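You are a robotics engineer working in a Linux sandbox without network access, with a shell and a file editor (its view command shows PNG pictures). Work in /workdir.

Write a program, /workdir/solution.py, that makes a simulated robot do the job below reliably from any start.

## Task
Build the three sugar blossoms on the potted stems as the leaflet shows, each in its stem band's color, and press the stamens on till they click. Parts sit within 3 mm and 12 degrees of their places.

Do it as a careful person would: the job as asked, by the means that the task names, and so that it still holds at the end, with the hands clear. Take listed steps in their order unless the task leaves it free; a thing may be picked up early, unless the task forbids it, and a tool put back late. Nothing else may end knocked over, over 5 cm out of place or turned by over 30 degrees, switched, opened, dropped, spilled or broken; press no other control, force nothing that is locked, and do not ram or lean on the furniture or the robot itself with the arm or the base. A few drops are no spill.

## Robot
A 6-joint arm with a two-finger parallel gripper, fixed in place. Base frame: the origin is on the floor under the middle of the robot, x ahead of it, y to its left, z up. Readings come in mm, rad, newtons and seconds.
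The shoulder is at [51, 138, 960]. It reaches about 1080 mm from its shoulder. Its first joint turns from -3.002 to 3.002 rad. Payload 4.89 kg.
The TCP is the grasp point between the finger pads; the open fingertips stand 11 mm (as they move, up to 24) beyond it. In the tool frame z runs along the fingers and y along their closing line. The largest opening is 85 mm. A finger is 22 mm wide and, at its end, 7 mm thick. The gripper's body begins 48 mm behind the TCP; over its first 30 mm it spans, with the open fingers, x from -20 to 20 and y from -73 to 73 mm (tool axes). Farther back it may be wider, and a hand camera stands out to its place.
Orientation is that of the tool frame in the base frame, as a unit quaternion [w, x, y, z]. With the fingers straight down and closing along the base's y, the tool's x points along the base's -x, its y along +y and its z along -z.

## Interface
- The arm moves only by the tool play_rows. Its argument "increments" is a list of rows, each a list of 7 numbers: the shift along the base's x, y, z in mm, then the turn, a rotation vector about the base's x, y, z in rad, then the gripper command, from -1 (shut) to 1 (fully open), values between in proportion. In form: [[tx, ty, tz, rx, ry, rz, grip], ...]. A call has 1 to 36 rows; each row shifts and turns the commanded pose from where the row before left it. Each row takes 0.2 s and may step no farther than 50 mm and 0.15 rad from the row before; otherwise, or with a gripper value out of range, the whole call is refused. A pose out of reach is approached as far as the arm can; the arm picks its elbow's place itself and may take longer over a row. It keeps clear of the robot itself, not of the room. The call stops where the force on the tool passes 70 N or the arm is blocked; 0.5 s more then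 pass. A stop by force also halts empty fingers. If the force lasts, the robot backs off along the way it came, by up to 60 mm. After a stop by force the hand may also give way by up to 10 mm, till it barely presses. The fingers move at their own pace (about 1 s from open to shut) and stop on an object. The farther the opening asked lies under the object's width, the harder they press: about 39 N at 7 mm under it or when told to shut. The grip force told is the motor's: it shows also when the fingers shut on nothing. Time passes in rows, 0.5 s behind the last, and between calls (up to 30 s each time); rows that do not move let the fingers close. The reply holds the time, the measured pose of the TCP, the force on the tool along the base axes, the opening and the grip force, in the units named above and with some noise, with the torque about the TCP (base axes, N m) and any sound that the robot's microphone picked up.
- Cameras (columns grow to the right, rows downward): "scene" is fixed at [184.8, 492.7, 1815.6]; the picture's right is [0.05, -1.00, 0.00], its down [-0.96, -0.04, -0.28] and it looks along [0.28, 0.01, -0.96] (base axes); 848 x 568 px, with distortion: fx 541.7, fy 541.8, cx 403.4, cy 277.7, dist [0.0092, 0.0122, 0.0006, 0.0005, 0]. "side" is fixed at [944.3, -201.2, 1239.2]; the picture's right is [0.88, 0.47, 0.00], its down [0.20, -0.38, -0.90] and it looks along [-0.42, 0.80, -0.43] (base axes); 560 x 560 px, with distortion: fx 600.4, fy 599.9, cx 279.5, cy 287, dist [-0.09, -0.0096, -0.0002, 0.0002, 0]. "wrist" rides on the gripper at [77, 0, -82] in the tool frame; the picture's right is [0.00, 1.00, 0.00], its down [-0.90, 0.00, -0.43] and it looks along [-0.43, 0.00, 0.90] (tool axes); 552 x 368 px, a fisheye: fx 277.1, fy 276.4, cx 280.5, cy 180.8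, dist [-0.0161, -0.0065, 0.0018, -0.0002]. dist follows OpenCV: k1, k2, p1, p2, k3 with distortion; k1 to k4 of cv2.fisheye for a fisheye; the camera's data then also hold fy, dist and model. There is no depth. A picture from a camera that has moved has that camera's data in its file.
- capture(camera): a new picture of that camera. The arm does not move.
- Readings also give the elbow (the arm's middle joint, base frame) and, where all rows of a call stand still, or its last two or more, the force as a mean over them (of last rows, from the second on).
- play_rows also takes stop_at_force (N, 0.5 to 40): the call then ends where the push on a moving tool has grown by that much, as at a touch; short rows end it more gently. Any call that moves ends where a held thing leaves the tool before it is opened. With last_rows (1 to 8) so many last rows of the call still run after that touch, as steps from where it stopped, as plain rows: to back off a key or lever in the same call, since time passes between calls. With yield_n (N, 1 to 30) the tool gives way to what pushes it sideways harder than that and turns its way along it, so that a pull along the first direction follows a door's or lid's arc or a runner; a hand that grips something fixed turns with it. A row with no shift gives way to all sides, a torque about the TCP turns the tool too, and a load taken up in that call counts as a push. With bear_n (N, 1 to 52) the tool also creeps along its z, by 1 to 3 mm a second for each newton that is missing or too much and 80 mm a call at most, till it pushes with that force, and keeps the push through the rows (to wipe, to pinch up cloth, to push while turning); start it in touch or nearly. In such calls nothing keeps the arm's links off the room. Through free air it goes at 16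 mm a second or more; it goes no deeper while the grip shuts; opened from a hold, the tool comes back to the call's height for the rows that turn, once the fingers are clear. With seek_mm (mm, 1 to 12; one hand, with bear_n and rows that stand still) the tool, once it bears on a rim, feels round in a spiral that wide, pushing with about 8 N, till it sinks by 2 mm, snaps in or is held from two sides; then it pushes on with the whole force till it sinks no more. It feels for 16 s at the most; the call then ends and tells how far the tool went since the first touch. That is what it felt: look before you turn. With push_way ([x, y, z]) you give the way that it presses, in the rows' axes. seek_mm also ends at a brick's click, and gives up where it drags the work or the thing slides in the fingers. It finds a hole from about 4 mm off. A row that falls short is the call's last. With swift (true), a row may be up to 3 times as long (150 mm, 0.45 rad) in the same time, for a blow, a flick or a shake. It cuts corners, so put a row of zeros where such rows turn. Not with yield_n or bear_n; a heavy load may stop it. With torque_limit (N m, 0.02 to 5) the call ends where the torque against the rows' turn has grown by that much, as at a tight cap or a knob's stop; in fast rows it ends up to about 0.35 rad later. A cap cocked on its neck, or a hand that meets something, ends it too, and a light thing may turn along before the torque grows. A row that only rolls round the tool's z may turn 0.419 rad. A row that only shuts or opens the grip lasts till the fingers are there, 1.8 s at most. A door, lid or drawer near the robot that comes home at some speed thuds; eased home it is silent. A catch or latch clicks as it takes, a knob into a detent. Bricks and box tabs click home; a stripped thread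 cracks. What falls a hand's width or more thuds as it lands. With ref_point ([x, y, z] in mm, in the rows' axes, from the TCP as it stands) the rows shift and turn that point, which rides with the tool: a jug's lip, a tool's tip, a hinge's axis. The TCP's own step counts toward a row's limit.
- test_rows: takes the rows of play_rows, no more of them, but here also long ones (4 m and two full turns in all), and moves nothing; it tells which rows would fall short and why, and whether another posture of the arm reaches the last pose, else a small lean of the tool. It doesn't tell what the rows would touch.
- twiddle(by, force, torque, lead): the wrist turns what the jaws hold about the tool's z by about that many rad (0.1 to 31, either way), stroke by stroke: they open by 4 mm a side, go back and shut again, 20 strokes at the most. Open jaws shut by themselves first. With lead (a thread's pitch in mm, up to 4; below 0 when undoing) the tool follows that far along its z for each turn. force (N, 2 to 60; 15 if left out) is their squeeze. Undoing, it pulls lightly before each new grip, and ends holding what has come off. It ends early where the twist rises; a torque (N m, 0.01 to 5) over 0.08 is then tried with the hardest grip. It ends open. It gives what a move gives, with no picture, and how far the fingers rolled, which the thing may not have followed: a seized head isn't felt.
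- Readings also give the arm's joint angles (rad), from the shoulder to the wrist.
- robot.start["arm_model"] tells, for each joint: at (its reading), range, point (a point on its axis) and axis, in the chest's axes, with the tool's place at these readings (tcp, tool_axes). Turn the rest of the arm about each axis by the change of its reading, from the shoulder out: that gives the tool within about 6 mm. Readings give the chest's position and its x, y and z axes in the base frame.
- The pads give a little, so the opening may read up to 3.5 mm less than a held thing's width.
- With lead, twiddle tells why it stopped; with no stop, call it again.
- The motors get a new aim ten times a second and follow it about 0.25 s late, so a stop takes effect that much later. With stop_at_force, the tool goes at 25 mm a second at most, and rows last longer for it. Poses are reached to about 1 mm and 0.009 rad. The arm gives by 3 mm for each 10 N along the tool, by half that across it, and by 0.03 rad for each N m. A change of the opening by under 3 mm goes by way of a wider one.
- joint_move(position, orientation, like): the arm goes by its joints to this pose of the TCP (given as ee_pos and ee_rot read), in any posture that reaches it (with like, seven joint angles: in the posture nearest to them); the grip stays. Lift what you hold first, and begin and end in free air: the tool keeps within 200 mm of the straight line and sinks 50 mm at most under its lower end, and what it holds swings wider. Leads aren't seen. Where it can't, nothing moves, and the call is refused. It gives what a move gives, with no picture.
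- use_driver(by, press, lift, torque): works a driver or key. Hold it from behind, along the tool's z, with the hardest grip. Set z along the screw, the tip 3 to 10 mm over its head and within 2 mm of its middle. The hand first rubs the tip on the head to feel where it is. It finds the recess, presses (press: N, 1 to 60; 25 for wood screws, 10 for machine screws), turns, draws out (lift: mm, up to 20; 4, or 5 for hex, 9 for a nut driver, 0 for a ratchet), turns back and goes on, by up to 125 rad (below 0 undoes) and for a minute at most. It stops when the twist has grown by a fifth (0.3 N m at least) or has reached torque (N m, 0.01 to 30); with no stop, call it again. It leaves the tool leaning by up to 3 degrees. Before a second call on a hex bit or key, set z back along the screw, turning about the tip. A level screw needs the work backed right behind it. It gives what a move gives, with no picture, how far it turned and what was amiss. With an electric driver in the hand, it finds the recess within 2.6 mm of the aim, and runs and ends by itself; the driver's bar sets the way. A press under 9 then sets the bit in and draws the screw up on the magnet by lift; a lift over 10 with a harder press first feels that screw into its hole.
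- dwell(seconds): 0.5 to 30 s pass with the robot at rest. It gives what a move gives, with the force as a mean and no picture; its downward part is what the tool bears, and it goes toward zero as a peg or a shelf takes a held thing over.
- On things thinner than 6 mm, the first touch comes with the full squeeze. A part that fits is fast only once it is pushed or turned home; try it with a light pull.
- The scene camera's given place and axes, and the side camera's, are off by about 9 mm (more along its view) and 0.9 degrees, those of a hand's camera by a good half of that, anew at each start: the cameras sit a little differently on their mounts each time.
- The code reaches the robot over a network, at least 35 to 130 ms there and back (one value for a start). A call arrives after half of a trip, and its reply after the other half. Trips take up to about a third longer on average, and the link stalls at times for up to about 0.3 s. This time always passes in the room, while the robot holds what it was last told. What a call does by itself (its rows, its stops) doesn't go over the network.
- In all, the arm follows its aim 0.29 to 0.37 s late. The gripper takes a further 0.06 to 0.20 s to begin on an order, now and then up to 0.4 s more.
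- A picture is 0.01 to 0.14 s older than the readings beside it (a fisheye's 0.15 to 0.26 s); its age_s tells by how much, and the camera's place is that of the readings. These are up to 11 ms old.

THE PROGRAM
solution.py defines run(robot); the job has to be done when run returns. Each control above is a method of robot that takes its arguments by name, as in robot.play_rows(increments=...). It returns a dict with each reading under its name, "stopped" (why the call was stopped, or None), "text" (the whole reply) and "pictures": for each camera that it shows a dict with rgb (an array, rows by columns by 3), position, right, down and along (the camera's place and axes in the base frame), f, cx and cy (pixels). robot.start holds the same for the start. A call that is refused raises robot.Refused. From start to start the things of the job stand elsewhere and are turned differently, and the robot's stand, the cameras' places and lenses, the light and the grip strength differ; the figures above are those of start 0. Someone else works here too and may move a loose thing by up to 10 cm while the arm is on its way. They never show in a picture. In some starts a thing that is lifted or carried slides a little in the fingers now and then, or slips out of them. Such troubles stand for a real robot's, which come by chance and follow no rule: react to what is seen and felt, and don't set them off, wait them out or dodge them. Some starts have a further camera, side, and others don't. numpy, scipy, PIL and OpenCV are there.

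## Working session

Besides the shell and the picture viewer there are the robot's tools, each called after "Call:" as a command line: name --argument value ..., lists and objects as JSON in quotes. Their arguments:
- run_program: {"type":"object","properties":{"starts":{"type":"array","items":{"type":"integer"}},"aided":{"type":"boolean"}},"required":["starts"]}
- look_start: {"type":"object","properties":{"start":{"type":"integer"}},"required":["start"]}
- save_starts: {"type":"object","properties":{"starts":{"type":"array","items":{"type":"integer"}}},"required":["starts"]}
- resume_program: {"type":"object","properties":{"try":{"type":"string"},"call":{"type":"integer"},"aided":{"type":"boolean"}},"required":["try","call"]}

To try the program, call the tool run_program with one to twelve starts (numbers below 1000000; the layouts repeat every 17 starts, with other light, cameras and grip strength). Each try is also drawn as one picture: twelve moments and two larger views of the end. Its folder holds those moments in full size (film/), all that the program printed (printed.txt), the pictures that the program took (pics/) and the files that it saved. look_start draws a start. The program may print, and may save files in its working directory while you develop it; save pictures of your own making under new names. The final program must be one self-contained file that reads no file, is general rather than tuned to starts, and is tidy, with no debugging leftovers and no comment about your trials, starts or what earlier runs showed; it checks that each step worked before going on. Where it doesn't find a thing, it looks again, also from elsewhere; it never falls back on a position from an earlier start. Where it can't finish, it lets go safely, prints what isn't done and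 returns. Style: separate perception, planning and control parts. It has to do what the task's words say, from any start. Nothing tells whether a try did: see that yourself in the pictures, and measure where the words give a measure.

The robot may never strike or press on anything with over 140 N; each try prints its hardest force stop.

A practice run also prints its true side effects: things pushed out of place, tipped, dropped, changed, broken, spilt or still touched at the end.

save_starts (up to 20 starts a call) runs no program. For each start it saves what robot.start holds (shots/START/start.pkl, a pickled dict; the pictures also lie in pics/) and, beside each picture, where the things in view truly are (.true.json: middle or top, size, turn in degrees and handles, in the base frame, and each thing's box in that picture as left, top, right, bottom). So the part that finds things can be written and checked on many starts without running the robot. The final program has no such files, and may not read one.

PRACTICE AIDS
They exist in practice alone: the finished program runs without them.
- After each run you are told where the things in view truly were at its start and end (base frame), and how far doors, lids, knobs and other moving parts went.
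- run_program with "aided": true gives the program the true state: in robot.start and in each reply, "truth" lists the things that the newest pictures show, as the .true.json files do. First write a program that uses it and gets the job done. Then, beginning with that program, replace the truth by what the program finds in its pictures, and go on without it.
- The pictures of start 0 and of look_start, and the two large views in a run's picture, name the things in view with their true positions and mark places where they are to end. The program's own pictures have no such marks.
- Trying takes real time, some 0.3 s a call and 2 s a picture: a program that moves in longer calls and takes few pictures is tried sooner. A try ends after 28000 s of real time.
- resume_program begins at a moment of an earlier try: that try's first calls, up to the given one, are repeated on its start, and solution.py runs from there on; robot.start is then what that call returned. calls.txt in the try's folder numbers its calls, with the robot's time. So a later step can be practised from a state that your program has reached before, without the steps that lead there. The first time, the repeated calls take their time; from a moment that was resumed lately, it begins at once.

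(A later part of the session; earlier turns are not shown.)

```bash
cd /workdir && ls -la . src dev && wc -l src/*.py && cat src/00_head.py src/10_shape.py
```

```text
.:
total 136
drwxr-xr-x  8 agent agent   4096 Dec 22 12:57 .
drwxr-xr-x 22 root  root    4096 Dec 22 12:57 ..
drwxr-xr-x  2 agent agent   4096 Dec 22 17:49 dev
drwxr-xr-x  2 agent agent   4096 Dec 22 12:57 pics
drwxr-xr-x 57 agent agent   4096 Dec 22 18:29 runs
drwxr-xr-x 19 agent agent   4096 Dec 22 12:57 shots
-rw-r--r--  1 agent agent 103644 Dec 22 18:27 solution.py
drwxr-xr-x  2 agent agent   4096 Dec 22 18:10 src
drwxr-xr-x  3 agent agent   4096 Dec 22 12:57 start0

dev:
total 4644
drwxr-xr-x 2 agent agent    4096 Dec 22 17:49 .
drwxr-xr-x 8 agent agent    4096 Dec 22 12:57 ..
-rw-r--r-- 1 agent agent    2847 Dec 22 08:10 base.py
-rw-r--r-- 1 agent agent     629 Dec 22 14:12 build.py
-rw-r--r-- 1 agent agent    2725 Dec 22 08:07 calib.py
-rw-r--r-- 1 agent agent     558 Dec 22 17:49 calls.py
-rw-r--r-- 1 agent agent    1395 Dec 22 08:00 cam.py
-rw-r--r-- 1 agent agent   15841 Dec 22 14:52 drops.pkl
-rw-r--r-- 1 agent agent    1016 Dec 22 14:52 dropset.py
-rw-r--r-- 1 agent agent    1133 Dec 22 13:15 events.py
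-rw-r--r-- 1 agent agent     954 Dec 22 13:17 heldlog.py
-rw-r--r-- 1 agent agent     676 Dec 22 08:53 kin.py
-rw-r--r-- 1 agent agent    3919 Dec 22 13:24 lib.py
-rw-r--r-- 1 agent agent    1000 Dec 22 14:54 looselib.py
-rw-r--r-- 1 agent agent 1286830 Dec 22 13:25 m1.png
-rw-r--r-- 1 agent agent  465504 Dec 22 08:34 m2.png
-rw-r--r-- 1 agent agent 2864785 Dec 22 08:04 m3.png
-rw-r--r-- 1 agent agent     821 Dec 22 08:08 meas.py
-rw-r--r-- 1 agent agent     616 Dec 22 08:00 mont.py
-rw-r--r-- 1 agent agent    1297 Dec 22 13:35 planeval.py
-rw-r--r-- 1 agent agent     564 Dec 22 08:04 rect.py
-rw-r--r-- 1 agent agent    6265 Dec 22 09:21 shapefit.py
-rw-r--r-- 1 agent agent    6666 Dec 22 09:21 shapes.pkl
-rw-r--r-- 1 agent agent    1892 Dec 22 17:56 shim.py
-rw-r--r-- 1 agent agent    1329 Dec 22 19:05 story.py
-rw-r--r-- 1 agent agent     176 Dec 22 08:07 x0.npy
-rw-r--r-- 1 agent agent     176 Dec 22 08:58 x4.npy
-rw-r--r-- 1 agent agent     176 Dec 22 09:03 x6.npy
-rw-r--r-- 1 agent agent    2411 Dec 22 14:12 x_drops.py
-rw-r--r-- 1 agent agent    1160 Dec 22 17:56 x_inject.py

src:
total 124
drwxr-xr-x 2 agent agent  4096 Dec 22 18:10 .
drwxr-xr-x 8 agent agent  4096 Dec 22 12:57 ..
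-rw-r--r-- 1 agent agent  2294 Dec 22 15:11 00_head.py
-rw-r--r-- 1 agent agent  6225 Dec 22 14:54 10_shape.py
-rw-r--r-- 1 agent agent  7410 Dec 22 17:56 15_things.py
-rw-r--r-- 1 agent agent 12619 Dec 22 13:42 20_view.py
-rw-r--r-- 1 agent agent 17672 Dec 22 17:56 25_find.py
-rw-r--r-- 1 agent agent  5858 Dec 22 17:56 27_loose.py
-rw-r--r-- 1 agent agent 19627 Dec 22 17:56 30_plan.py
-rw-r--r-- 1 agent agent  6758 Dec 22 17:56 40_arm.py
-rw-r--r-- 1 agent agent 22129 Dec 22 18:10 50_job.py
    88 src/00_head.py
   121 src/10_shape.py
   145 src/15_things.py
   239 src/20_view.py
   325 src/25_find.py
   108 src/27_loose.py
   363 src/30_plan.py
   168 src/40_arm.py
   449 src/50_job.py
  2006 total
"""Builds three sugar blossoms on the stems of a pot.

Lengths are in mm, forces in N and angles in degrees unless a name says otherwise.
Poses are 4 x 4 matrices in the robot's base frame.
"""
import contextlib
import copy
import functools
import itertools
import re
from collections import namedtuple

import cv2
import numpy as np
from scipy.optimize import least_squares
from scipy.spatial.distance import cdist
from scipy.spatial.transform import Rotation

# ======================================================================================
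# Geometry
# ======================================================================================

UP = np.array([0.0, 0.0, 1.0])


def make_pose(position=(0, 0, 0), axes=np.eye(3)):
    pose = np.eye(4)
    pose[:3, :3], pose[:3, 3] = axes, position
    return pose


def turn(order, angles):
    return Rotation.from_euler(order, angles, degrees=True).as_matrix()


def upright(position, yaw=0.0):
    return make_pose(position, turn("z", yaw))


def shifted(pose, shift):
    return make_pose(pose[:3, 3] + shift, pose[:3, :3])


def twisted(pose, twist):
    """The pose after a shift (mm) and a turn (rad) about its own origin, in outer axes."""
    return make_pose(pose[:3, 3] + twist[:3], Rotation.from_rotvec(twist[3:]).as_matrix() @ pose[:3, :3])


def twist_between(start, end):
    return np.r_[end[:3, 3] - start[:3, 3], Rotation.from_matrix(end[:3, :3] @ start[:3, :3].T).as_rotvec()]


def inverse(pose):
    return make_pose(-pose[:3, :3].T @ pose[:3, 3], pose[:3, :3].T)


def carry(pose, points):
    return np.asarray(points, float) @ pose[:3, :3].T + pose[:3, 3]


def unit(vectors):
    return vectors / np.maximum(np.linalg.norm(vectors, axis=-1, keepdims=True), 1e-9)


def wrap(angle, period=360.0):
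    return (angle + period / 2) % period - period / 2


def bearing(vector):
    return np.degrees(np.arctan2(vector[1], vector[0]))


def heading(angle):
    return turn("z", angle)[:, 0]


def yaw_of(pose):
    return bearing(pose[:3, 0])


def tilt_of(pose):
    return np.degrees(np.arccos(np.clip(pose[2, 2], -1, 1)))


def circle(radius, height, count):
    angles = 2 * np.pi * (np.arange(count) + 0.5) / count
    return np.c_[radius * np.cos(angles), radius * np.sin(angles), np.full(count, float(height))]


# ======================================================================================
# Models of the things
# ======================================================================================

class Shape:
    """A rigid thing as a camera sees it.

    It has sharp edges, round sides, faces that hide what is behind them, spots that show its colour
    and gaps beside it that do not.
    """

    def __init__(self):
        self.edges = np.zeros((0, 3, 3))    # point, step along the edge, way into the surface
        self.sides = np.zeros((0, 3, 3))    # point on the axis, step along it, (radius, 0, 0)
        self.spots = np.zeros((0, 4))       # point, +1 for a spot or -1 for a gap
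        self.faces = np.zeros((0, 3, 3))
        self.edge_colours, self.side_colours, self.spot_colours = [], [], []

    def add_edge(self, points, inward, colour):
        edges = np.stack([points, np.gradient(points, axis=0), unit(inward)], axis=1)
        self.edges = np.r_[self.edges, edges]
        self.edge_colours += [colour] * len(points)
        return self

    def add_rim(self, radius, height, colour, hole=False):
        points = circle(radius, height, int(np.clip(4 * radius, 10, 90)))
        return self.add_edge(points, points * [1, 1, 0] * (1 if hole else -1), colour)

    def add_strip(self, left, right):
        faces = np.r_[np.stack([left[:-1], left[1:], right[1:]], axis=1),
                      np.stack([left[:-1], right[:-1], right[1:]], axis=1)]
        areas = np.linalg.norm(np.cross(faces[:, 1] - faces[:, 0], faces[:, 2] - faces[:, 0]), axis=1)
        self.faces = np.r_[self.faces, faces[areas > 1e-6]]
        return self

    def add_spots(self, points, colour, sign=1):
        self.spots = np.r_[self.spots, np.c_[points, np.full(len(points), sign)]]
        self.spot_colours += [colour] * len(points)
        return self

    def add_tube(self, low, high, radius, colour, top_radius=None):
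        """A closed cylinder or cone round the z axis."""
        top_radius = radius if top_radius is None else top_radius
        count = int(np.clip((high - low) / 1.2, 2, 30))
        share = (np.arange(count) + 0.5) / count
        sides = np.zeros((count, 3, 3))
        sides[:, 0, 2], sides[:, 1, 2] = low + share * (high - low), (high - low) / count
        sides[:, 2, 0] = radius + share * (top_radius - radius)
        self.sides = np.r_[self.sides, sides]
        self.side_colours += [colour] * count
        corners = 8 if radius < 20 else 20
        rings = [circle(r, z, corners)[np.arange(corners + 1) % corners]
                 for r, z in ((0, low), (radius, low), (top_radius, high), (0, high))]
        for lower, upper in zip(rings, rings[1:]):
            self.add_strip(lower, upper)
        return self

    def add_box(self, low, high):
        loop = np.array([[low[0], low[1]], [high[0], low[1]], [high[0], high[1]], [low[0], high[1]], [low[0], low[1]]])
        bottom, top = np.c_[loop, np.full(5, low[2])], np.c_[loop, np.full(5, high[2])]
        return self.add_strip(bottom, top).add_strip(top[:2], top[3:1:-1]).add_strip(bottom[:2], bottom[3:1:-1])

    def add(self, other, pose=np.eye(4), gaps=True):
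        axes = pose[:3, :3].T
        edges, sides = other.edges @ axes, other.sides.copy()
        edges[:, 0] += pose[:3, 3]
        sides[:, 0], sides[:, 1] = carry(pose, sides[:, 0]), sides[:, 1] @ axes
        self.edges, self.sides = np.r_[self.edges, edges], np.r_[self.sides, sides]
        self.faces = np.r_[self.faces, carry(pose, other.faces)]
        kept = (other.spots[:, 3] > 0) | gaps
        self.spots = np.r_[self.spots, np.c_[carry(pose, other.spots[kept, :3]), other.spots[kept, 3]]]
        self.edge_colours += other.edge_colours
        self.side_colours += other.side_colours
        self.spot_colours += list(itertools.compress(other.spot_colours, kept))
        return self

    def outline(self, eye):
        """Edges and silhouettes for a camera at eye (the shape's frame), with their colours."""
        centre, step, radius = self.sides[:, 0], self.sides[:, 1], self.sides[:, 2, :1]
        across = unit(np.cross(step, centre - eye))
        flanks = [np.stack([centre + way * radius * across, step, -way * across], axis=1) for way in (1, -1)]
        return np.concatenate([self.edges] + flanks), np.array(self.edge_colours + 2 * self.side_colours)

    def cloud(self, cell):
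        """Points about cell mm apart all over the faces, and those of the edges."""
        points = []
        for face in self.faces:
            count = int(np.linalg.norm(face - np.roll(face, 1, axis=0), axis=1).max() / cell * 1.5) + 1
            shares = np.array([(i, j, count - i - j) for i in range(count + 1) for j in range(count + 1 - i)]) / count
            points.append(shares @ face)
        points = np.concatenate(points)
        return np.r_[points[np.unique(np.round(points / cell), axis=0, return_index=True)[1]], self.edges[:, 0]]


def resample(points, count):
    lengths = np.r_[0, np.cumsum(np.linalg.norm(np.diff(points, axis=0), axis=1))]
    stations = (np.arange(count) + 0.5) / count * lengths[-1]
    return np.stack([np.interp(stations, lengths, column) for column in points.T], axis=1)


def blade_ring(half_outline, count, root, colour, samples, first=0.0):
    """count leaves round the z axis; half_outline is the right half of the one that points along y."""
    right = np.array(half_outline, float)
    blade = Shape()
    for half in (right, right * [-1, 1, 1]):
        points = resample(half, samples)
        blade.add_edge(points, (points * [0, 1, 1] + root) / 2 - points, colour)
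        blade.add_strip(half, np.broadcast_to(root, half.shape))
        blade.add_spots(0.65 * resample(half, samples // 6) + 0.35 * np.array(root), colour)
    shape = Shape()
    for index in range(count):
        shape.add(blade, upright((0, 0, 0), first + 360 / count * index))
    return shape


def hub(radius, height, colour):
    shape = Shape().add_tube(0, height, radius, colour).add_rim(radius, height, colour).add_rim(radius, 0, colour)
    shape.add_rim(BORE, height, colour, hole=True).add_rim(BORE, 0, colour, hole=True)
    return shape.add_spots(circle(0.72 * radius, height, 4), colour)
```

```bash
cd /workdir && cat src/15_things.py src/20_view.py
```

```text
DESK_HEIGHT = 750.0
POST_HEIGHT = 25.0          # the parts wait on pins, this far above the desk
BORE = 2.5
SPINDLE = 37.0              # from a stem's collar to its tip
COLLARS = np.array([[76.1, 0.0, 144.2], [0.0, 20.0, 164.2], [-76.1, 0.0, 134.2]])     # in the pot's frame
BOWL = upright((0, 4, 0))
RIM_HEIGHT, SOIL_HEIGHT = 64.7, 60.0
STALKS = np.array([[(10, 2, 60), (34, 0, 81), (53, 0, 93), (68, 0, 104), (76, 0, 118)],
                   [(0, 8, 60), (0, 8, 94), (0, 13, 113), (0, 17, 132), (0, 19, 141)],
                   [(-10, 3, 60), (-34, 0, 78), (-54, 0, 88), (-70, 0, 97), (-76, 0, 109)]], float)
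BOARD_BOX = np.array([(-134.0, -74.0, 0.0), (134.0, 91.0, 8.5)])
LEAFLET_SIZE = (420.0, 300.0)
PETAL_COLOURS = ("purple", "pink", "white")

LEAF = [(2.2, 5.3, 1.5), (6.0, 8.0, 2.5), (9.0, 12.0, 3.5), (10.6, 18.0, 4.3), (9.4, 24.0, 4.6),
        (6.1, 30.0, 4.8), (2.9, 34.0, 4.9), (0.0, 37.3, 5.1)]
SEPAL = [(2.3, 6.5, 8.8), (3.7, 7.5, 9.6), (4.7, 9.5, 10.5), (3.7, 11.5, 10.9), (2.2, 13.0, 11.1), (0.0, 14.4, 11.3)]
LARGE_PETAL = [(14.2, 19.6, 10.6), (13.6, 21.7, 11.0), (12.6, 23.8, 11.7), (11.2, 25.3, 12.1), (9.6, 26.4, 12.4),
               (7.9, 27.5, 12.7), (6.0, 28.3, 12.8), (4.0, 28.6, 12.8), (2.0, 28.2, 12.4), (0.0, 27.3, 12.0)]
SMALL_PETAL = [(10.8, 14.8, 10.9), (10.3, 16.6, 11.8), (9.6, 18.0, 12.5), (8.4, 19.0, 12.8), (7.2, 19.8, 13.1),
               (5.9, 20.5, 13.3), (4.5, 21.0, 13.4), (3.0, 21.0, 13.2), (1.4, 20.7, 12.8), (0.0, 20.2, 12.3)]

# A part's frame has its origin under the hub. Built as the leaflet shows, its axes are the pot's.
# period: its symmetry; seat: its height above the collar. It is gripped along its y: span is its
# extent there, level the height at which the pads touch and depth how far the fingertips pass that.
# righting: the tilt from which it still falls upright; faintest: the least edge score at which it counts as seen.
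Kind = namedtuple("Kind", "name period seat span level depth righting faintest")
LEAVES = Kind("leaf pair", 180.0, 0.8, (-37.0, 37.0), 5.0, 12.0, 70.0, 0.28)
CALYX = Kind("calyx", 72.0, 6.8, (-11.8, 14.5), 11.3, 9.0, 25.0, 0.17)
LARGE_RING = Kind("large ring", 72.0, 17.5, (-26.7, 28.2), 12.8, 12.0, 90.0, 0.17)
SMALL_RING = Kind("small ring", 72.0, 23.5, (-20.6, 19.9), 13.3, 8.0, 90.0, 0.12)
STAMEN = Kind("stamen", 360.0 / 7, 29.5, (-6.3, 6.3), 10.0, 3.5, 25.0, 0.13)
STEPS = (LEAVES, CALYX, LARGE_RING, SMALL_RING, STAMEN)

# The pins of the two boards: kind, x, y.
BOARDS = {
    "board of greens": [(LEAVES, x, 42) for x in (-90, 0, 90)] + [(CALYX, x, -42) for x in (-112.5, -67.5, -22.5)]
                       + [(STAMEN, x, -42) for x in (22.5, 67.5, 112.5)],
    "board of petals": [(LARGE_RING, x, 42) for x in (-90, 0, 90)] + [(SMALL_RING, x, -42) for x in (-90, 0, 90)],
}


@functools.lru_cache(maxsize=None)
def part_shape(kind, colour):
    if kind is LEAVES:
        beside = [(x, y, 4) for x in (-19, 19) for y in (-18, 18)] + [(0, -46, 4), (0, 46, 4)]
        return hub(5.6, 5.2, colour).add(blade_ring(LEAF, 2, (0, 12, 2.5), colour, 24)).add_spots(beside, colour, -1)
    if kind is CALYX:
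        shape = hub(6.8, 10.4, colour).add(blade_ring(SEPAL, 5, (0, 8, 8.5), colour, 8))
        return shape.add_spots(circle(21, 10, 8), colour, -1)
    if kind is STAMEN:
        shape = Shape().add_tube(-0.4, 11, 5.8, colour).add_rim(5.8, -0.4, colour).add_rim(2, -0.4, colour, hole=True)
        return shape.add_spots(circle(2.5, 8, 5), colour).add_spots(circle(17, 8, 6), colour, -1)
    petal, first, radius = (LARGE_PETAL, 0, 29) if kind is LARGE_RING else (SMALL_PETAL, 180, 21.5)
    shape = hub(5.7, 5.4, "pale" if colour == "white" else colour)
    return shape.add(blade_ring(petal, 5, (0, 0, 1.0), colour, 12, first)).add_spots(circle(radius + 8, 12, 10), colour, -1)


def stem_shape(colour):
    """Band, collar and spindle, with the origin on top of the collar."""
    shape = Shape().add_tube(-21.7, -2.8, 4.7, colour).add_rim(4.7, -21.7, colour)
    shape.add_tube(-2.8, 0, 5.7, "green").add_rim(5.7, 0, "green").add_rim(5.7, -2.8, "green")
    shape.add_tube(0, 33, 1.75, "green").add_tube(33, 36, 1.75, "green", 1.1).add_rim(1.1, 36, "green")
    shape.add_spots([(0, 0, z) for z in (-20, -17, -14, -11)], colour)
    return shape.add_spots([(0, 0, z) for z in (-1, 6, 14, 22, 30)], "green")


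def bowl_shape():
    shape = Shape().add_rim(50, RIM_HEIGHT, "white").add_rim(45, RIM_HEIGHT, "white", hole=True)
    shape.add_strip(circle(38, 0, 20), circle(49, RIM_HEIGHT - 1, 20))
    shape.add_spots(np.r_[circle(15, SOIL_HEIGHT, 4), circle(31, SOIL_HEIGHT, 10)], "soil")
    shape.add_spots(circle(47.5, RIM_HEIGHT, 10), "white").add_spots(circle(64, SOIL_HEIGHT, 10), "soil", -1)
    return shape.add_spots(circle(28, SOIL_HEIGHT, 5), "white", -1)


def pot_shape(colours):
    shape = Shape().add(bowl_shape(), BOWL)
    for collar, colour in zip(COLLARS, colours):
        shape.add(stem_shape(colour), upright(collar))
    return shape


def grid(low, high, step):
    axes = [np.linspace(a, b, int((b - a) / step) + 2) if b > a else [a] for a, b in zip(low, high)]
    return np.stack(np.meshgrid(*axes), axis=-1).reshape(-1, 3)


@functools.lru_cache(maxsize=None)
def part_solid(kind, cell=3.0):
    shape = Shape().add(part_shape(kind, "green"))
    if kind is STAMEN:
        shape.add_tube(15.5, 17.5, 5.8, "yellow")
    return shape.cloud(cell)


def middle_of(kind):
    points = part_solid(kind)
    return np.array([0, 0, (points[:, 2].min() + points[:, 2].max()) / 2])


def radius_of(kind):
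    return np.linalg.norm(part_solid(kind) - middle_of(kind), axis=1).max()


def pot_solid():
    """Points on the pot and its stems, to keep the hand off."""
    wall = [circle(40 + 10 * z / RIM_HEIGHT, z, 56) for z in np.linspace(0, RIM_HEIGHT, 11)] + [circle(45, RIM_HEIGHT, 56)]
    bowl = carry(BOWL, np.concatenate(wall + [circle(radius, SOIL_HEIGHT, radius) for radius in range(6, 45, 6)]))
    stalks = [resample(stalk, 24) + offset for stalk in STALKS for offset in 2.5 * np.r_[np.eye(3), -np.eye(3)]]
    stems = [collar + circle(4.7 if z < 0 else 1.8, z, 6) for collar in COLLARS for z in np.linspace(-24, SPINDLE, 16)]
    return np.concatenate([bowl] + stalks + stems)


def board_solid(pins):
    top = grid((*BOARD_BOX[0, :2], BOARD_BOX[1, 2]), BOARD_BOX[1], 7)
    posts = [circle(4.5 if z <= POST_HEIGHT else 1.5, z, 6) + (x, y, 0) for _, x, y in pins for z in (13, 19, 25, 29)]
    return np.concatenate([top] + posts)


def finger_reach(opening):
    """How far the fingertips stand beyond the TCP."""
    return np.sqrt(57.0 ** 2 - (opening / 2 - 5.5) ** 2) - 33.0


def finger_boxes(opening):
    """Both fingers as boxes (low corner, high corner) in the tool's frame."""
    inner, tip = opening / 2, finger_reach(opening)
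    side = np.array([[(-11, inner, tip - 38), (11, inner + 7.5, tip)],
                     [(-8, inner + 1, tip - 50), (8, inner + 14, tip - 9)],
                     [(-14, min(inner, 14), tip - 100), (14, inner + 28, tip - 44)]])
    return np.r_[side, np.sort(side * [1, -1, 1], axis=1)]


# Palm, wrist and camera.
HAND_BOXES = np.array([[(-20, -73, -78), (20, 73, -48)], [(-45, -55, -250), (45, 55, -78)],
                       [(40, -24, -130), (104, 24, -72)]], float)


def finger_faces(opening):
    shape = Shape()
    for low, high in finger_boxes(opening):
        shape.add_box(low, high)
    return shape.faces


# ======================================================================================
# Perception
# ======================================================================================

# Colour classes: log(red / green) and log(blue / green), and their spreads.
CHROMA = {
    "green": ((-0.29, -0.72), (0.18, 0.29)),
    "soil": ((-0.14, -0.43), (0.12, 0.15)),
    "yellow": ((0.20, -1.40), (0.13, 0.38)),
    "white": ((0.03, -0.14), (0.10, 0.13)),
    "pale": ((-0.02, -0.30), (0.11, 0.20)),
    "pink": ((0.56, 0.10), (0.22, 0.16)),
    "purple": ((0.21, 0.42), (0.14, 0.22)),
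}
PAPER = np.array([0.06, -0.12])
NO_FACES = np.zeros((0, 3, 3))


def sample(image, pixels):
    pixels = pixels.astype(np.float32)
    return cv2.remap(image, pixels[..., 0], pixels[..., 1], cv2.INTER_LINEAR)


class View:
    """One picture, with the camera's pose and the faces (the hand's, say) that stand in its way."""

    def __init__(self, picture):
        self.rgb = picture["rgb"].astype(np.float32)
        self.fisheye = picture.get("model") == "fisheye"
        self.focal = np.array([picture["f"], picture.get("fy", picture["f"])])
        self.centre = np.array([picture["cx"], picture["cy"]])
        self.dist = np.array(picture.get("dist", np.zeros(5)), float)
        axes = np.array([picture["right"], picture["down"], picture["along"]], float).T
        self.given_pose = make_pose(picture["position"], Rotation.from_matrix(axes).as_matrix())
        self.pose = self.given_pose
        self.cast = np.zeros(2)
        self.obstacles = NO_FACES
        self.shaded = False         # whether what matters in it may be too dark to show its colour
        self.cache = {}

    def placed(self, pose, obstacles):
        """The same picture for work in the tool's frame, in the shade of the hand."""
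        other = copy.copy(self)
        other.pose, other.obstacles, other.shaded, other.cache = pose, obstacles, True, {}
        return other

    @property
    def eye(self):
        return self.pose[:3, 3]

    def project(self, points):
        local = (points - self.eye) @ self.pose[:3, :3]
        flat, depth, k = local[..., :2], local[..., 2:], self.dist
        off_axis = np.maximum(np.linalg.norm(flat, axis=-1, keepdims=True), 1e-9)
        angle = np.arctan2(off_axis, depth)
        if self.fisheye:
            image = flat / off_axis * angle * np.polyval(np.r_[k[3::-1], 1], angle ** 2)
        else:
            image = flat / np.maximum(depth, 1e-3)
            r2, mixed = np.sum(image ** 2, axis=-1, keepdims=True), np.prod(image, axis=-1, keepdims=True)
            image = (image * np.polyval([k[4], k[1], k[0], 1], r2) + 2 * mixed * k[2:4]
                     + (r2 + 2 * image ** 2) * k[3:1:-1])
        return np.where(angle < (1.02 if self.fisheye else 0.95), self.centre + self.focal * image, -100.0)

    def local_rays(self, pixels):
        matrix = np.array([[self.focal[0], 0, self.centre[0]], [0, self.focal[1], self.centre[1]], [0, 0, 1]])
        undistort = cv2.fisheye.undistortPoints if self.fisheye else cv2.undistortPoints
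        flat = undistort(np.array(pixels, float).reshape(-1, 1, 2), matrix, self.dist).reshape(-1, 2)
        return unit(np.c_[flat, np.ones(len(flat))])

    def point_at(self, pixels, height):
        rays = self.local_rays(pixels) @ self.pose[:3, :3].T
        return self.eye + rays * (height - self.eye[2]) / np.minimum(rays[:, 2:], -1e-3)

    def shows(self, pixels, margin=4):
        rows, columns = self.rgb.shape[:2]
        return np.all((pixels > margin) & (pixels < (columns - margin, rows - margin)), axis=-1)

    def sees(self, points, obstacles=NO_FACES, slack=1.0):
        """Which points lie in the picture and are not hidden."""
        seen = self.shows(self.project(points))
        seen[seen] = unobstructed(self.eye, points[seen], np.r_[self.obstacles, obstacles], slack)
        return seen

    def cached(self, key, make):
        if key not in self.cache:
            self.cache[key] = make()
        return self.cache[key]

    def clear_part(self):
        """A mask of the pixels that look past the obstacles and through the lens."""
        def make():
            rows, columns = self.rgb.shape[:2]
            pixels = np.mgrid[2:columns:4, 2:rows:4].T
            points = carry(self.pose, 2000 * self.local_rays(pixels))
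            clear = self.shows(self.project(points), 0) & unobstructed(self.eye, points, self.obstacles)
            return cv2.resize(clear.reshape(pixels.shape[:2]).astype(np.float32), (columns, rows))
        return self.cached("clear", make)

    def chroma(self):
        def make():
            tone = np.log(cv2.GaussianBlur(self.rgb, (0, 0), 0.8) + 2)
            return tone[..., ::2] - tone[..., 1:2] - self.cast.astype(np.float32)
        return self.cached("chroma", make)

    def likeness(self, colour):
        """How well each pixel fits a colour class, from 0 to 1."""
        def make():
            if colour == "petal":
                return np.max([self.likeness(name) for name in PETAL_COLOURS], axis=0)
            mean, spread = np.array(CHROMA[colour], np.float32)
            distance = np.sum(((self.chroma() - mean) / spread) ** 2, axis=-1)
            lit = np.clip(self.rgb.max(axis=-1) / 3 - 1, 0, 1)
            likeness = lit / (1 + (distance / 2) ** 2)
            if self.shaded:
                brightness = cv2.blur(self.rgb.mean(axis=-1), (2, 2)) / np.percentile(self.rgb, 75)
                likeness = np.maximum(likeness, 0.7 * np.clip(2 - 3.3 * brightness, 0, 1).astype(np.float32))
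            return likeness
        return self.cached(colour, make)

    def gradients(self):
        """Relative changes of brightness and hue per pixel, along the columns and along the rows."""
        def make():
            sharp = cv2.GaussianBlur(self.rgb, (0, 0), 0.7)
            level = cv2.GaussianBlur(self.rgb, (0, 0), 2.5) + 10
            mix = np.array([[0.33, 0.34, 0.33], [1.3, -1.3, 0.0], [-0.5, -0.5, 1.0]], np.float32)
            return [(cv2.Sobel(sharp, cv2.CV_32F, dx, 1 - dx) / (8 * level)) @ mix.T for dx in (1, 0)]
        return self.cached("gradients", make)


def unobstructed(eye, points, faces, slack=1.0):
    """Which points the eye sees past the triangles."""
    if not len(faces) or not len(points):
        return np.ones(len(points), bool)
    rays, corners = points - eye, faces - eye
    rays = (rays - slack * unit(rays)).astype(np.float32)
    walls = np.cross(corners, np.roll(corners, -1, axis=1))
    volume = np.sum(walls[:, 0] * corners[:, 2], axis=1)
    walls = (walls / np.where(np.abs(volume) < 1e-6, np.inf, volume)[:, None, None]).astype(np.float32)
    clear = []
    for block in np.array_split(rays, len(rays) * len(faces) // 500000 + 1):
        a, b, c = (block @ walls[:, side].T for side in range(3))
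        clear.append(~np.any((a > 0) & (b > 0) & (c > 0) & (a + b + c > 1), axis=1))
    return np.concatenate(clear)


Probes = namedtuple("Probes", "points slopes weights offsets strengths pixels normals")
Fit = namedtuple("Fit", "pose score seen spread")
Freedom = namedtuple("Freedom", "twists search doubt")


def probe_edges(view, shape, pose, obstacles, reach):
    """Looks across each visible piece of the outline for the picture's edges, up to reach pixels off."""
    pieces, colours = shape.outline(carry(inverse(pose), view.eye))
    points, steps, inward = carry(pose, pieces[:, 0]), pieces[:, 1] @ pose[:3, :3].T, pieces[:, 2] @ pose[:3, :3].T
    keep = view.sees(points, np.r_[carry(pose, shape.faces), obstacles])
    if not keep.any():
        return None
    points, steps, inward, colours = points[keep], steps[keep], inward[keep], colours[keep]
    pixels = view.project(points)
    jacobian = np.stack([view.project(points + 0.01 * axis) - pixels for axis in np.eye(3)], axis=-1) / 0.01
    along = np.einsum("nij,nj->ni", jacobian, steps)
    tangents = unit(along)
    normals = tangents[:, ::-1] * [1, -1]
    depth = np.einsum("ni,nij,nj->n", normals, jacobian, inward)
    normals *= np.where(depth > 0, -1, 1)[:, None]
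    weights = np.minimum(np.linalg.norm(along, axis=1) / 2.5, 1)

    grid = np.arange(-reach - 2, reach + 2.1, 0.5)
    lines = pixels[:, None] + grid[:, None] * normals[:, None]
    gx, gy = (sum(sample(image, lines + side * tangents[:, None]) for side in (-0.8, 0.8)) / 2
              for image in view.gradients())
    across = np.linalg.norm(gx * normals[:, :1, None] + gy * normals[:, 1:, None], axis=-1)
    askew = np.linalg.norm(gx * tangents[:, :1, None] + gy * tangents[:, 1:, None], axis=-1)
    hue = np.zeros_like(across)
    for colour in set(colours):
        hue[colours == colour] = sample(view.likeness(colour), lines[colours == colour])

    before, here, after = across[:, 3:-5], across[:, 4:-4], across[:, 5:-3]
    peak = (here > before) & (here >= after)
    offsets = grid[4:-4] + 0.25 * (before - after) / np.minimum(before - 2 * here + after, -1e-9) * peak
    strengths = (peak * here ** 2 / (here ** 2 + 0.05 ** 2 + 2 * askew[:, 4:-4] ** 2)
                 * (0.12 + 0.88 * hue[:, 1:-7]) * (1 - 0.5 * hue[:, 8:]))
    best = np.argsort(-strengths, axis=1)[:, :5]
    return Probes(points, np.einsum("ni,nij->nj", normals, jacobian), weights, np.take_along_axis(offsets, best, 1),
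                  np.take_along_axis(strengths, best, 1), pixels, normals)


def edge_match(probes, moves, width):
    """For outline pieces moved by so many pixels: how well each meets an edge, and where that edge lies."""
    votes = probes.strengths * np.exp(-0.5 * ((probes.offsets - moves[:, None]) / width) ** 2)
    best = np.argmax(votes, axis=1)[:, None]
    return np.take_along_axis(votes, best, 1)[:, 0], np.take_along_axis(probes.offsets, best, 1)[:, 0]


def search_edges(probes, jacobian, search, cost):
    """The move, on a grid within +-search, that lays the most outline on edges."""
    pace = np.percentile(np.abs(jacobian), 90, axis=0) * search
    step = max(0.7, (np.prod(2 * pace[pace > 0.5] + 1) / 12000) ** (1 / max(np.sum(pace > 0.5), 1)))
    axes = [np.linspace(-s, s, 2 * int(p / step + 0.5) + 1) if p > step / 2 else [0.0] for s, p in zip(search, pace)]
    moves = np.stack(np.meshgrid(*axes), axis=-1).reshape(-1, len(search))
    limit = int(np.abs(probes.offsets).max()) + 4
    grid = np.arange(-limit, limit + 0.1, 0.5)
    table = np.stack([edge_match(probes, np.full(len(jacobian), at), 0.5 + 0.6 * step)[0] for at in grid], axis=1)
    table = (table * probes.weights[:, None]).astype(np.float32)
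    index = np.clip((moves @ jacobian.T).astype(np.float32) * 2 + (2 * limit + 0.5), 0, len(grid) - 1).astype(np.int32)
    return moves[np.argmax(table[np.arange(len(table)), index].sum(axis=1) - cost(moves))]


def fit_edges(shape, pose, views, freedom, obstacles=NO_FACES):
    """Moves a shape so that its outline lies on the edges in the views.

    freedom holds the twists that the shape may make (rows; outer axes), how far to search along each
    and how far the first pose is in doubt along each.
    """
    twists, search, doubt = (np.array(item, float) for item in freedom)
    total, size = np.zeros(len(twists)), np.linalg.norm(shape.edges[:, 0], axis=1).max()
    travel = np.linalg.norm(search * (np.linalg.norm(twists[:, :3], axis=1) + size * np.linalg.norm(twists[:, 3:], axis=1)))
    for wide in (True, False, False):
        found = [probe_edges(view, shape, pose, obstacles,
                             int(np.clip(view.focal[0] * travel / np.linalg.norm(pose[:3, 3] - view.eye), 4, 24))
                             if wide else 3) for view in views]
        if not any(found):
            return Fit(pose, 0.0, 0.0, doubt)
        probes = Probes(*(np.concatenate(field) for field in zip(*filter(None, found))))
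        jacobian = np.c_[probes.slopes, np.cross(probes.points - pose[:3, 3], probes.slopes)] @ twists.T
        move = np.zeros(len(twists))
        if wide:
            move = search_edges(probes, jacobian, search, lambda moves: 0.3 * np.sum((moves / doubt) ** 2, axis=1))
        for width in (1.4, 1.0, 1.0) if wide else (1.0, 0.7, 0.7, 0.7):
            votes, offsets = edge_match(probes, jacobian @ move, width)
            weighted = jacobian.T * (probes.weights * votes) / 0.5 ** 2
            information = weighted @ jacobian + np.diag(doubt ** -2)
            move = np.linalg.solve(information, weighted @ offsets - total / doubt ** 2)
        pose, total = twisted(pose, move @ twists), total + move
    seen = probes.weights.sum()
    return Fit(pose, probes.weights @ votes / max(seen, 8), seen, np.sqrt(np.diag(np.linalg.inv(information))))
```

```bash
cd /workdir && cat src/25_find.py
```

```text
def planar(search, turn_search, height_doubt=0.05):
    """The freedom of a thing that stands upright."""
    spin = np.radians(turn_search)
    return Freedom(np.eye(6)[[0, 1, 2, 5]], [search, search, 0, spin], [search, search, height_doubt, spin + 1e-4])


def colour_score(shape, pose, views, obstacles=NO_FACES):
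    """How much better the shape's spots show its colours than its gaps do, and what share of them is seen."""
    points, signs, colours = carry(pose, shape.spots[:, :3]), shape.spots[:, 3], np.array(shape.spot_colours)
    sums, counts = np.zeros(len(points)), np.zeros(len(points))
    for view in views:
        seen, pixels = view.sees(points, np.r_[carry(pose, shape.faces), obstacles], 8.0), view.project(points)
        for colour in set(colours[seen]):
            chosen = seen & (colours == colour)
            sums[chosen] += sample(view.likeness(colour), pixels[None, chosen])[0]
        counts += seen
    spot, gap = (sums[signs == sign].sum() / max(counts[signs == sign].sum(), 1) for sign in (1, -1))
    return spot - gap, np.mean(counts[signs > 0] > 0)


def find_by_colour(shape, views, centre, radius, step, yaws):
    """The upright pose within radius of centre, with one of the yaws, at which the shape's colours fit best."""
    spots = shape.spots
    weights = spots[:, 3] / np.where(spots[:, 3] > 0, np.sum(spots[:, 3] > 0), np.sum(spots[:, 3] < 0))
    inner, border = int(radius / step), int(np.linalg.norm(spots[:, :2], axis=1).max() / step) + 2
    axis = step * np.arange(-inner - border, inner + border + 1)
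    plane = np.stack(np.meshgrid(axis, axis, [0.0], indexing="ij"), axis=-1)[:, :, 0] + centre
    levels = 6 * np.round(spots[:, 2] / 6)
    maps = {}
    for level in set(levels):
        pixels = [view.project(plane + level * UP) for view in views]
        seen = [view.shows(at) * sample(view.clear_part(), at) for view, at in zip(views, pixels)]
        for colour in set(itertools.compress(shape.spot_colours, levels == level)):
            total = sum(sample(view.likeness(colour), at) * mask for view, at, mask in zip(views, pixels, seen))
            maps[colour, level] = cv2.GaussianBlur(total / np.maximum(sum(seen), 1), (0, 0), 0.7)
    best, size = (-np.inf, None), 2 * inner + 1
    for yaw in yaws:
        cells = border + np.round(spots[:, :3] @ turn("z", yaw).T / step).astype(int)
        total = sum(np.float32(weight) * maps[colour, level][i:i + size, j:j + size]
                    for weight, colour, level, (i, j, _) in zip(weights, shape.spot_colours, levels, cells))
        i, j = np.unravel_index(np.argmax(total), total.shape)
        if total[i, j] > best[0]:
            best = total[i, j], upright(plane[border + i, border + j], yaw)
    return best


def find_upright(shape, views, guess, radius, spin):
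    """Searches by colour within radius and spin of a guess, first coarsely and then finely."""
    _, pose = find_by_colour(shape, views, guess[:3, 3], radius, 4.0, yaw_of(guess) + np.arange(-spin, spin, 4.0))
    return find_by_colour(shape, views, pose[:3, 3], 8, 1.5, yaw_of(pose) + np.arange(-5, 5.1, 1.0))


def read_colours(shapes_by_colour, poses, views):
    """Gives each of three things another of the three petal colours."""
    scores = [{colour: colour_score(shapes_by_colour(colour), pose, views)[0] for colour in PETAL_COLOURS}
              for pose in poses]
    return max(itertools.permutations(PETAL_COLOURS),
               key=lambda colours: sum(score[colour] for score, colour in zip(scores, colours)))


def key_points(view):
    grey = np.log(view.rgb.mean(axis=-1) + 8)
    grey = np.clip(128 + 170 * (grey - cv2.GaussianBlur(grey, (0, 0), 12)), 0, 255).astype(np.uint8)
    mask = cv2.erode((view.clear_part() > 0.9).astype(np.uint8), np.ones((13, 13)))
    points, marks = cv2.SIFT_create(1500, contrastThreshold=0.02, enable_precise_upscale=True).detectAndCompute(grey, mask)
    if len(points) < 2:
        return None
    return view.local_rays([point.pt for point in points]), np.sqrt(marks / marks.sum(axis=1, keepdims=True))


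Matches = namedtuple("Matches", "views rays")


def match_views(views):
    """Pairs of views that show the same small mark, and the rays to it in the two cameras' frames."""
    found = [key_points(view) for view in views]
    pairs, rays = [], []
    for i, j in itertools.combinations([index for index, points in enumerate(found) if points], 2):
        for near, far in cv2.BFMatcher().knnMatch(found[i][1], found[j][1], k=2):
            if near.distance < 0.75 * far.distance:
                pairs.append((i, j))
                rays.append((found[i][0][near.queryIdx], found[j][0][near.trainIdx]))
    return Matches(np.array(pairs, int).reshape(-1, 2), np.array(rays).reshape(-1, 2, 3))


def matched_rays(matches, poses):
    """For cameras at these poses: the first camera's place, the way to the second, and both rays."""
    first, second = poses[matches.views[:, 0]], poses[matches.views[:, 1]]
    a, b = (np.einsum("nij,nj->ni", pose[:, :3, :3], matches.rays[:, side]) for side, pose in enumerate((first, second)))
    return first[:, :3, 3], second[:, :3, 3] - first[:, :3, 3], a, b


def calibrate_mount(views, matches):
    """How the hand camera really sits relative to its given pose, or None if the matches do not tell."""
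    given = np.array([view.given_pose for view in views])

    def epipolar_errors(twist):
        _, baseline, a, b = matched_rays(matches, given @ twisted(np.eye(4), twist))
        planes = np.cross(unit(baseline), a), np.cross(unit(baseline), b)
        return views[0].focal[0] * np.sum(planes[0] * b, axis=1) / np.sqrt(np.sum(np.square(planes), axis=(0, 2)) + 1e-9)

    twist, usual = np.zeros(6), np.array([4, 4, 4, 0.01, 0.01, 0.01])
    for limit, scale in ((15, 2.0), (3, 0.5), (1.2, 0.3)):
        good = np.abs(epipolar_errors(twist)) < limit
        twist = least_squares(lambda x: np.r_[epipolar_errors(x)[good], 0.2 * x / usual], twist,
                              loss="cauchy", f_scale=scale, x_scale=usual).x
    return twisted(np.eye(4), twist) if good.sum() >= 80 and np.all(np.abs(twist) < 6 * usual) else None


def find_leaflet(views, matches):
    """Points that cover the leaflet: the slanted plane on which most of the raised marks lie."""
    eye, baseline, a, b = matched_rays(matches, np.array([view.pose for view in views]))
    normal = np.cross(a, b)
    parallax = np.linalg.norm(normal, axis=1)
    along = np.sum(np.cross(baseline, b) * normal, axis=1) / np.maximum(parallax, 1e-6) ** 2
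    points = eye + along[:, None] * a
    points = points[(parallax > 0.15) & (np.abs(np.sum(baseline * unit(normal), axis=1)) < 0.003 * along)
                    & (points[:, 2] > DESK_HEIGHT + 20)]
    if len(points) < 30:
        return np.zeros((0, 3))
    trios = points[np.random.default_rng(0).integers(len(points), size=(300, 3))]
    normals = unit(np.cross(trios[:, 1] - trios[:, 0], trios[:, 2] - trios[:, 0]))
    near = np.abs(points @ normals.T - np.sum(normals * trios[:, 0], axis=1)) < 2.5
    points = points[near[:, np.argmax(near.sum(axis=0) * (np.abs(np.abs(normals[:, 2]) - 0.5) < 0.3))]]
    middle = points.mean(axis=0)
    normal = np.linalg.svd(points - middle, full_matrices=False)[2][2]
    across = unit(np.cross(UP, normal * np.sign(normal[2])))
    upward = np.cross(normal * np.sign(normal[2]), across)
    sheet = make_pose(middle - upward * (middle[2] - DESK_HEIGHT) / upward[2], np.c_[across, upward, np.cross(across, upward)])
    left, right = np.percentile(carry(inverse(sheet), points)[:, 0], [0.5, 99.5])
    width, height = LEAFLET_SIZE
    return carry(sheet, grid((min(right - width + 10, left), 0, 0), (max(left + width - 10, right), height, 0), 10))


def colour_cast(views, leaflet):
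    """The tint of light and camera, from the leaflet's paper."""
    tints = [sample(view.chroma(), view.project(leaflet[None, view.sees(leaflet)]))[0]
             for view in views if view.sees(leaflet).any()]
    return np.clip(np.median(np.concatenate(tints), axis=0) - PAPER, -0.2, 0.2) if tints else np.zeros(2)


class Part:
    """A sugar part.

    local is its pose on its stand, or in the base frame while it has none. While that is not known either,
    way holds the place at which it was lost, or the ends of that stretch.
    """

    def __init__(self, kind, colour, stand, local):
        self.kind, self.colour, self.stand, self.local = kind, colour, stand, local
        self.way = None

    def __str__(self):
        return f"{self.colour} {self.kind.name}"

    @property
    def shape(self):
        return part_shape(self.kind, self.colour)

    @property
    def pose(self):
        return self.stand.pose @ self.local if self.stand else self.local

    def put(self, stand, pose):
        self.stand, self.local = stand, inverse(stand.pose) @ pose if stand else pose

    def lose(self, *way):
        self.stand, self.local, self.way = None, None, np.array(way)


class Stand:
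    """A loose thing that carries parts: the pot or a board."""

    def __init__(self, name, body, solid):
        self.name, self.body, self.solid, self.pose = name, body, solid, None


class Scene:
    """What is known of the pot, the boards and the parts."""

    def __init__(self):
        self.pot = Stand("pot", pot_shape(["petal"] * 3), pot_solid())
        self.bands = None
        self.boards = [Stand(name, Shape(), board_solid(pins)) for name, pins in BOARDS.items()]
        self.leaflet = np.zeros((0, 3))
        plain = {LEAVES: "green", CALYX: "green", STAMEN: "yellow"}
        self.parts = [Part(kind, plain.get(kind, "petal"), board, upright((x, y, POST_HEIGHT)))
                      for board in self.boards for kind, x, y in BOARDS[board.name]]

    def parts_on(self, stand, but=None):
        return [part for part in self.parts if part.stand is stand and part is not but]

    def shape_of(self, stand, but=None):
        shape = Shape().add(stand.body)
        for part in self.parts_on(stand, but):
            shape.add(part.shape, part.local, gaps=stand is not self.pot)
        return shape

    def solid(self, but=None):
        """Points on all that the hand has to keep off."""
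        stands = [carry(stand.pose, stand.solid) for stand in [self.pot] + self.boards]
        parts = [carry(part.pose, part_solid(part.kind)) for part in self.parts if part is not but and part.local is not None]
        return np.concatenate(stands + parts + [self.leaflet])

    def faces_near(self, place):
        """The faces of the parts that may hide something at a place."""
        return np.concatenate([NO_FACES] + [carry(part.pose, part.shape.faces) for part in self.parts
                                            if part.local is not None and np.linalg.norm(part.pose[:3, 3] - place) < 80])

    def coloured(self):
        """The things whose places are known, as (colour, points)."""
        things = [(part.colour, carry(part.pose, part_solid(part.kind))) for part in self.parts if part.local is not None]
        pot = carry(self.pot.pose, self.pot.solid)
        stems = pot[:, 2] > DESK_HEIGHT + 100
        things += [(colour, np.r_[pot[stems], self.leaflet]) for colour in ("green", "yellow") + PETAL_COLOURS]
        return things + [("white", pot[~stems])]

    def resting_places(self, centre, radius):
        """Rows of points where a part may have come to rest: low down round a centre, and on the pot."""
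        low = grid(centre + (-radius, -radius, 6), centre + (radius, radius, 6), 4) + np.arange(0, 33, 8)[:, None, None] * UP
        high = carry(self.pot.pose, grid((-105, -45, 66), (105, 50, 200), 4.5))
        points = np.r_[low.reshape(-1, 3), high[np.linalg.norm(high[:, :2] - centre[:2], axis=1) < radius]]
        return points[:len(points) // 100 * 100].reshape(-1, 100, 3)

    def workplace(self):
        """A frame on the desk between the boards, with x along their row and y away from the desk's edge."""
        first, second = (board.pose for board in self.boards)
        row = first[:3, 3] - second[:3, 3]
        return upright((first[:3, 3] + second[:3, 3]) / 2, bearing(row * np.sign(row @ first[:3, 0])))

    def collar(self, stem):
        return self.pot.pose @ upright(COLLARS[stem])

    def seat(self, kind, stem):
        return self.collar(stem) @ upright(kind.seat * UP)

    def discover(self, stand, views, guess, radius, spin=180):
        """Searches for a stand round a guess; tells whether it was found."""
        score, pose = find_upright(self.shape_of(stand), views, guess, radius, spin)
        note("discover", stand.name, score, pose[:3, 3], yaw_of(pose))
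        return score > 0.22 and self.confirm(stand, views, pose, planar(4, 3, 1.0 if stand.pose is None else 0.01))

    def confirm(self, stand, views, pose, freedom):
        """Fits a stand near a pose and keeps the fit if both its edges and its colours agree with the views."""
        shape = self.shape_of(stand)
        fit = fit_edges(shape, pose, views, freedom)
        score, share = colour_score(shape, fit.pose, views)
        note("confirm", stand.name, "edge", fit.score, fit.seen, "colour", score, share, fit.pose[:3, 3], yaw_of(fit.pose))
        if fit.score < 0.17 or score < 0.35 or (share < 0.15 and fit.seen < 100):
            return False
        stand.pose = fit.pose
        return True

    def stays(self, stand, view):
        """Whether a close view shows a stand where it was."""
        fit = fit_edges(self.shape_of(stand), stand.pose, [view], planar(3, 2))
        note("stays", stand.name, fit.score, fit.seen, twist_between(stand.pose, fit.pose)[[0, 1, 5]] * [1, 1, 57])
        return fit.score > 0.14

    def track(self, stand, views):
        """Follows a stand that may have been nudged or moved. A board is known by the parts that are left on it."""
        if self.confirm(stand, views, stand.pose, planar(4, 3)):
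            return True
        if stand is self.pot:
            return self.discover(stand, views, stand.pose, 140)
        return len(self.parts_on(stand)) > 1 and self.discover(stand, views, stand.pose, 140, spin=72)

    def read_band_colours(self, views):
        self.bands = read_colours(stem_shape, [self.collar(stem) for stem in range(3)], views)
        self.pot.body = pot_shape(self.bands)

    def read_ring_colours(self, views):
        for kind in (LARGE_RING, SMALL_RING):
            rings = [part for part in self.parts if part.kind is kind]
            colours = read_colours(functools.partial(part_shape, kind), [ring.pose for ring in rings], views)
            for ring, colour in zip(rings, colours):
                ring.colour = colour

    def measure_part(self, part, views, height_search=0.0):
        """Fits an upright part at any spin; returns the fit, or None if the views do not show it there."""
        others = carry(part.stand.pose, self.shape_of(part.stand, but=part).faces) if part.stand else NO_FACES
        spins = [0.0] if part.kind is STAMEN else np.arange(0, part.kind.period, 12.0 if part.kind.period < 90 else 20.0)
        search = [2.5, 2.5, height_search, 0 if part.kind is STAMEN else np.radians(10)]
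        freedom = Freedom(np.eye(6)[[0, 1, 2, 5]], search, [2, 2, 0.3 + height_search, 1e-4 + 2 * search[3]])
        start = upright(part.pose[:3, 3], yaw_of(part.pose))
        fits = [fit_edges(part.shape, start @ upright((0, 0, 0), wrap(spin, part.kind.period)), views, freedom, others)
                for spin in spins]
        fit = max(fits, key=lambda fit: fit.score)
        score, share = colour_score(part.shape, fit.pose, views, others)
        note("part", part, "edge", fit.score, fit.seen, "colour", score, share, "moved", fit.pose[:3, 3] - start[:3, 3],
             wrap(yaw_of(fit.pose) - yaw_of(start), part.kind.period), np.array([f.score for f in fits]))
        return fit if fit.score > part.kind.faintest and (score > 0.25 or part.stand is self.pot) else None

    def spin_error(self, part):
        return abs(wrap(yaw_of(part.pose) - yaw_of(self.pot.pose), part.kind.period)) * (part.kind is not STAMEN)

    def measure_spindle(self, stem, views):
        """The collar's pose, from that stem's own outline."""
        parts = Shape()
        for part in self.parts_on(self.pot):
            parts.add(part.shape, part.pose)
        collar = self.collar(stem)
        fit = fit_edges(stem_shape(self.bands[stem]), collar, views,
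                        Freedom(np.eye(6)[:3], [1.5, 1.5, 0], [0.7, 0.7, 0.3]), parts.faces)
        note("spindle", stem, "edge", fit.score, fit.seen, "moved", fit.pose[:3, 3] - collar[:3, 3], fit.spread)
        return fit.pose


def measure_held(part, held, view, fresh):
    """Fits a held part's pose in the tool's frame, from a view in that frame.

    One camera cannot tell a shift across the pads from one along them. A part that was just gripped is
    as high as it stood; later it moves by sliding down.
    """
    down = unit(-held[:3, 2] * (1, 0, 1))
    twists = np.r_[np.eye(6)[:1], [np.r_[down, 0, 0, 0]], np.eye(6)[[1, 4, 3, 5]]]
    search = [2.5, 0, 0.8, 0, 0, 0] if fresh else [0, 2, 0, 0.15, 0, 0]
    doubt = [1.5, 0.15, 0.6, 0.04, 0.02, 0.05] if fresh else [0.15, 2, 0.3, 0.08, 0.02, 0.05]
    count = 3 if part.kind is STAMEN else 6
    fits = [fit_edges(part.shape, shifted(held, slide * down), [view], Freedom(twists[:count], search[:count], doubt[:count]))
            for slide in ([0] if fresh else [0, 4, 8, 12, -4])]
    fit = max(fits, key=lambda fit: fit.score * (1.25 if fit is fits[0] else 1))
    note("held", part, fresh, "edge", fit.score, np.array([f.score for f in fits]), twist_between(held, fit.pose) * [1, 1, 1, 57, 57, 57])
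    return fit
```

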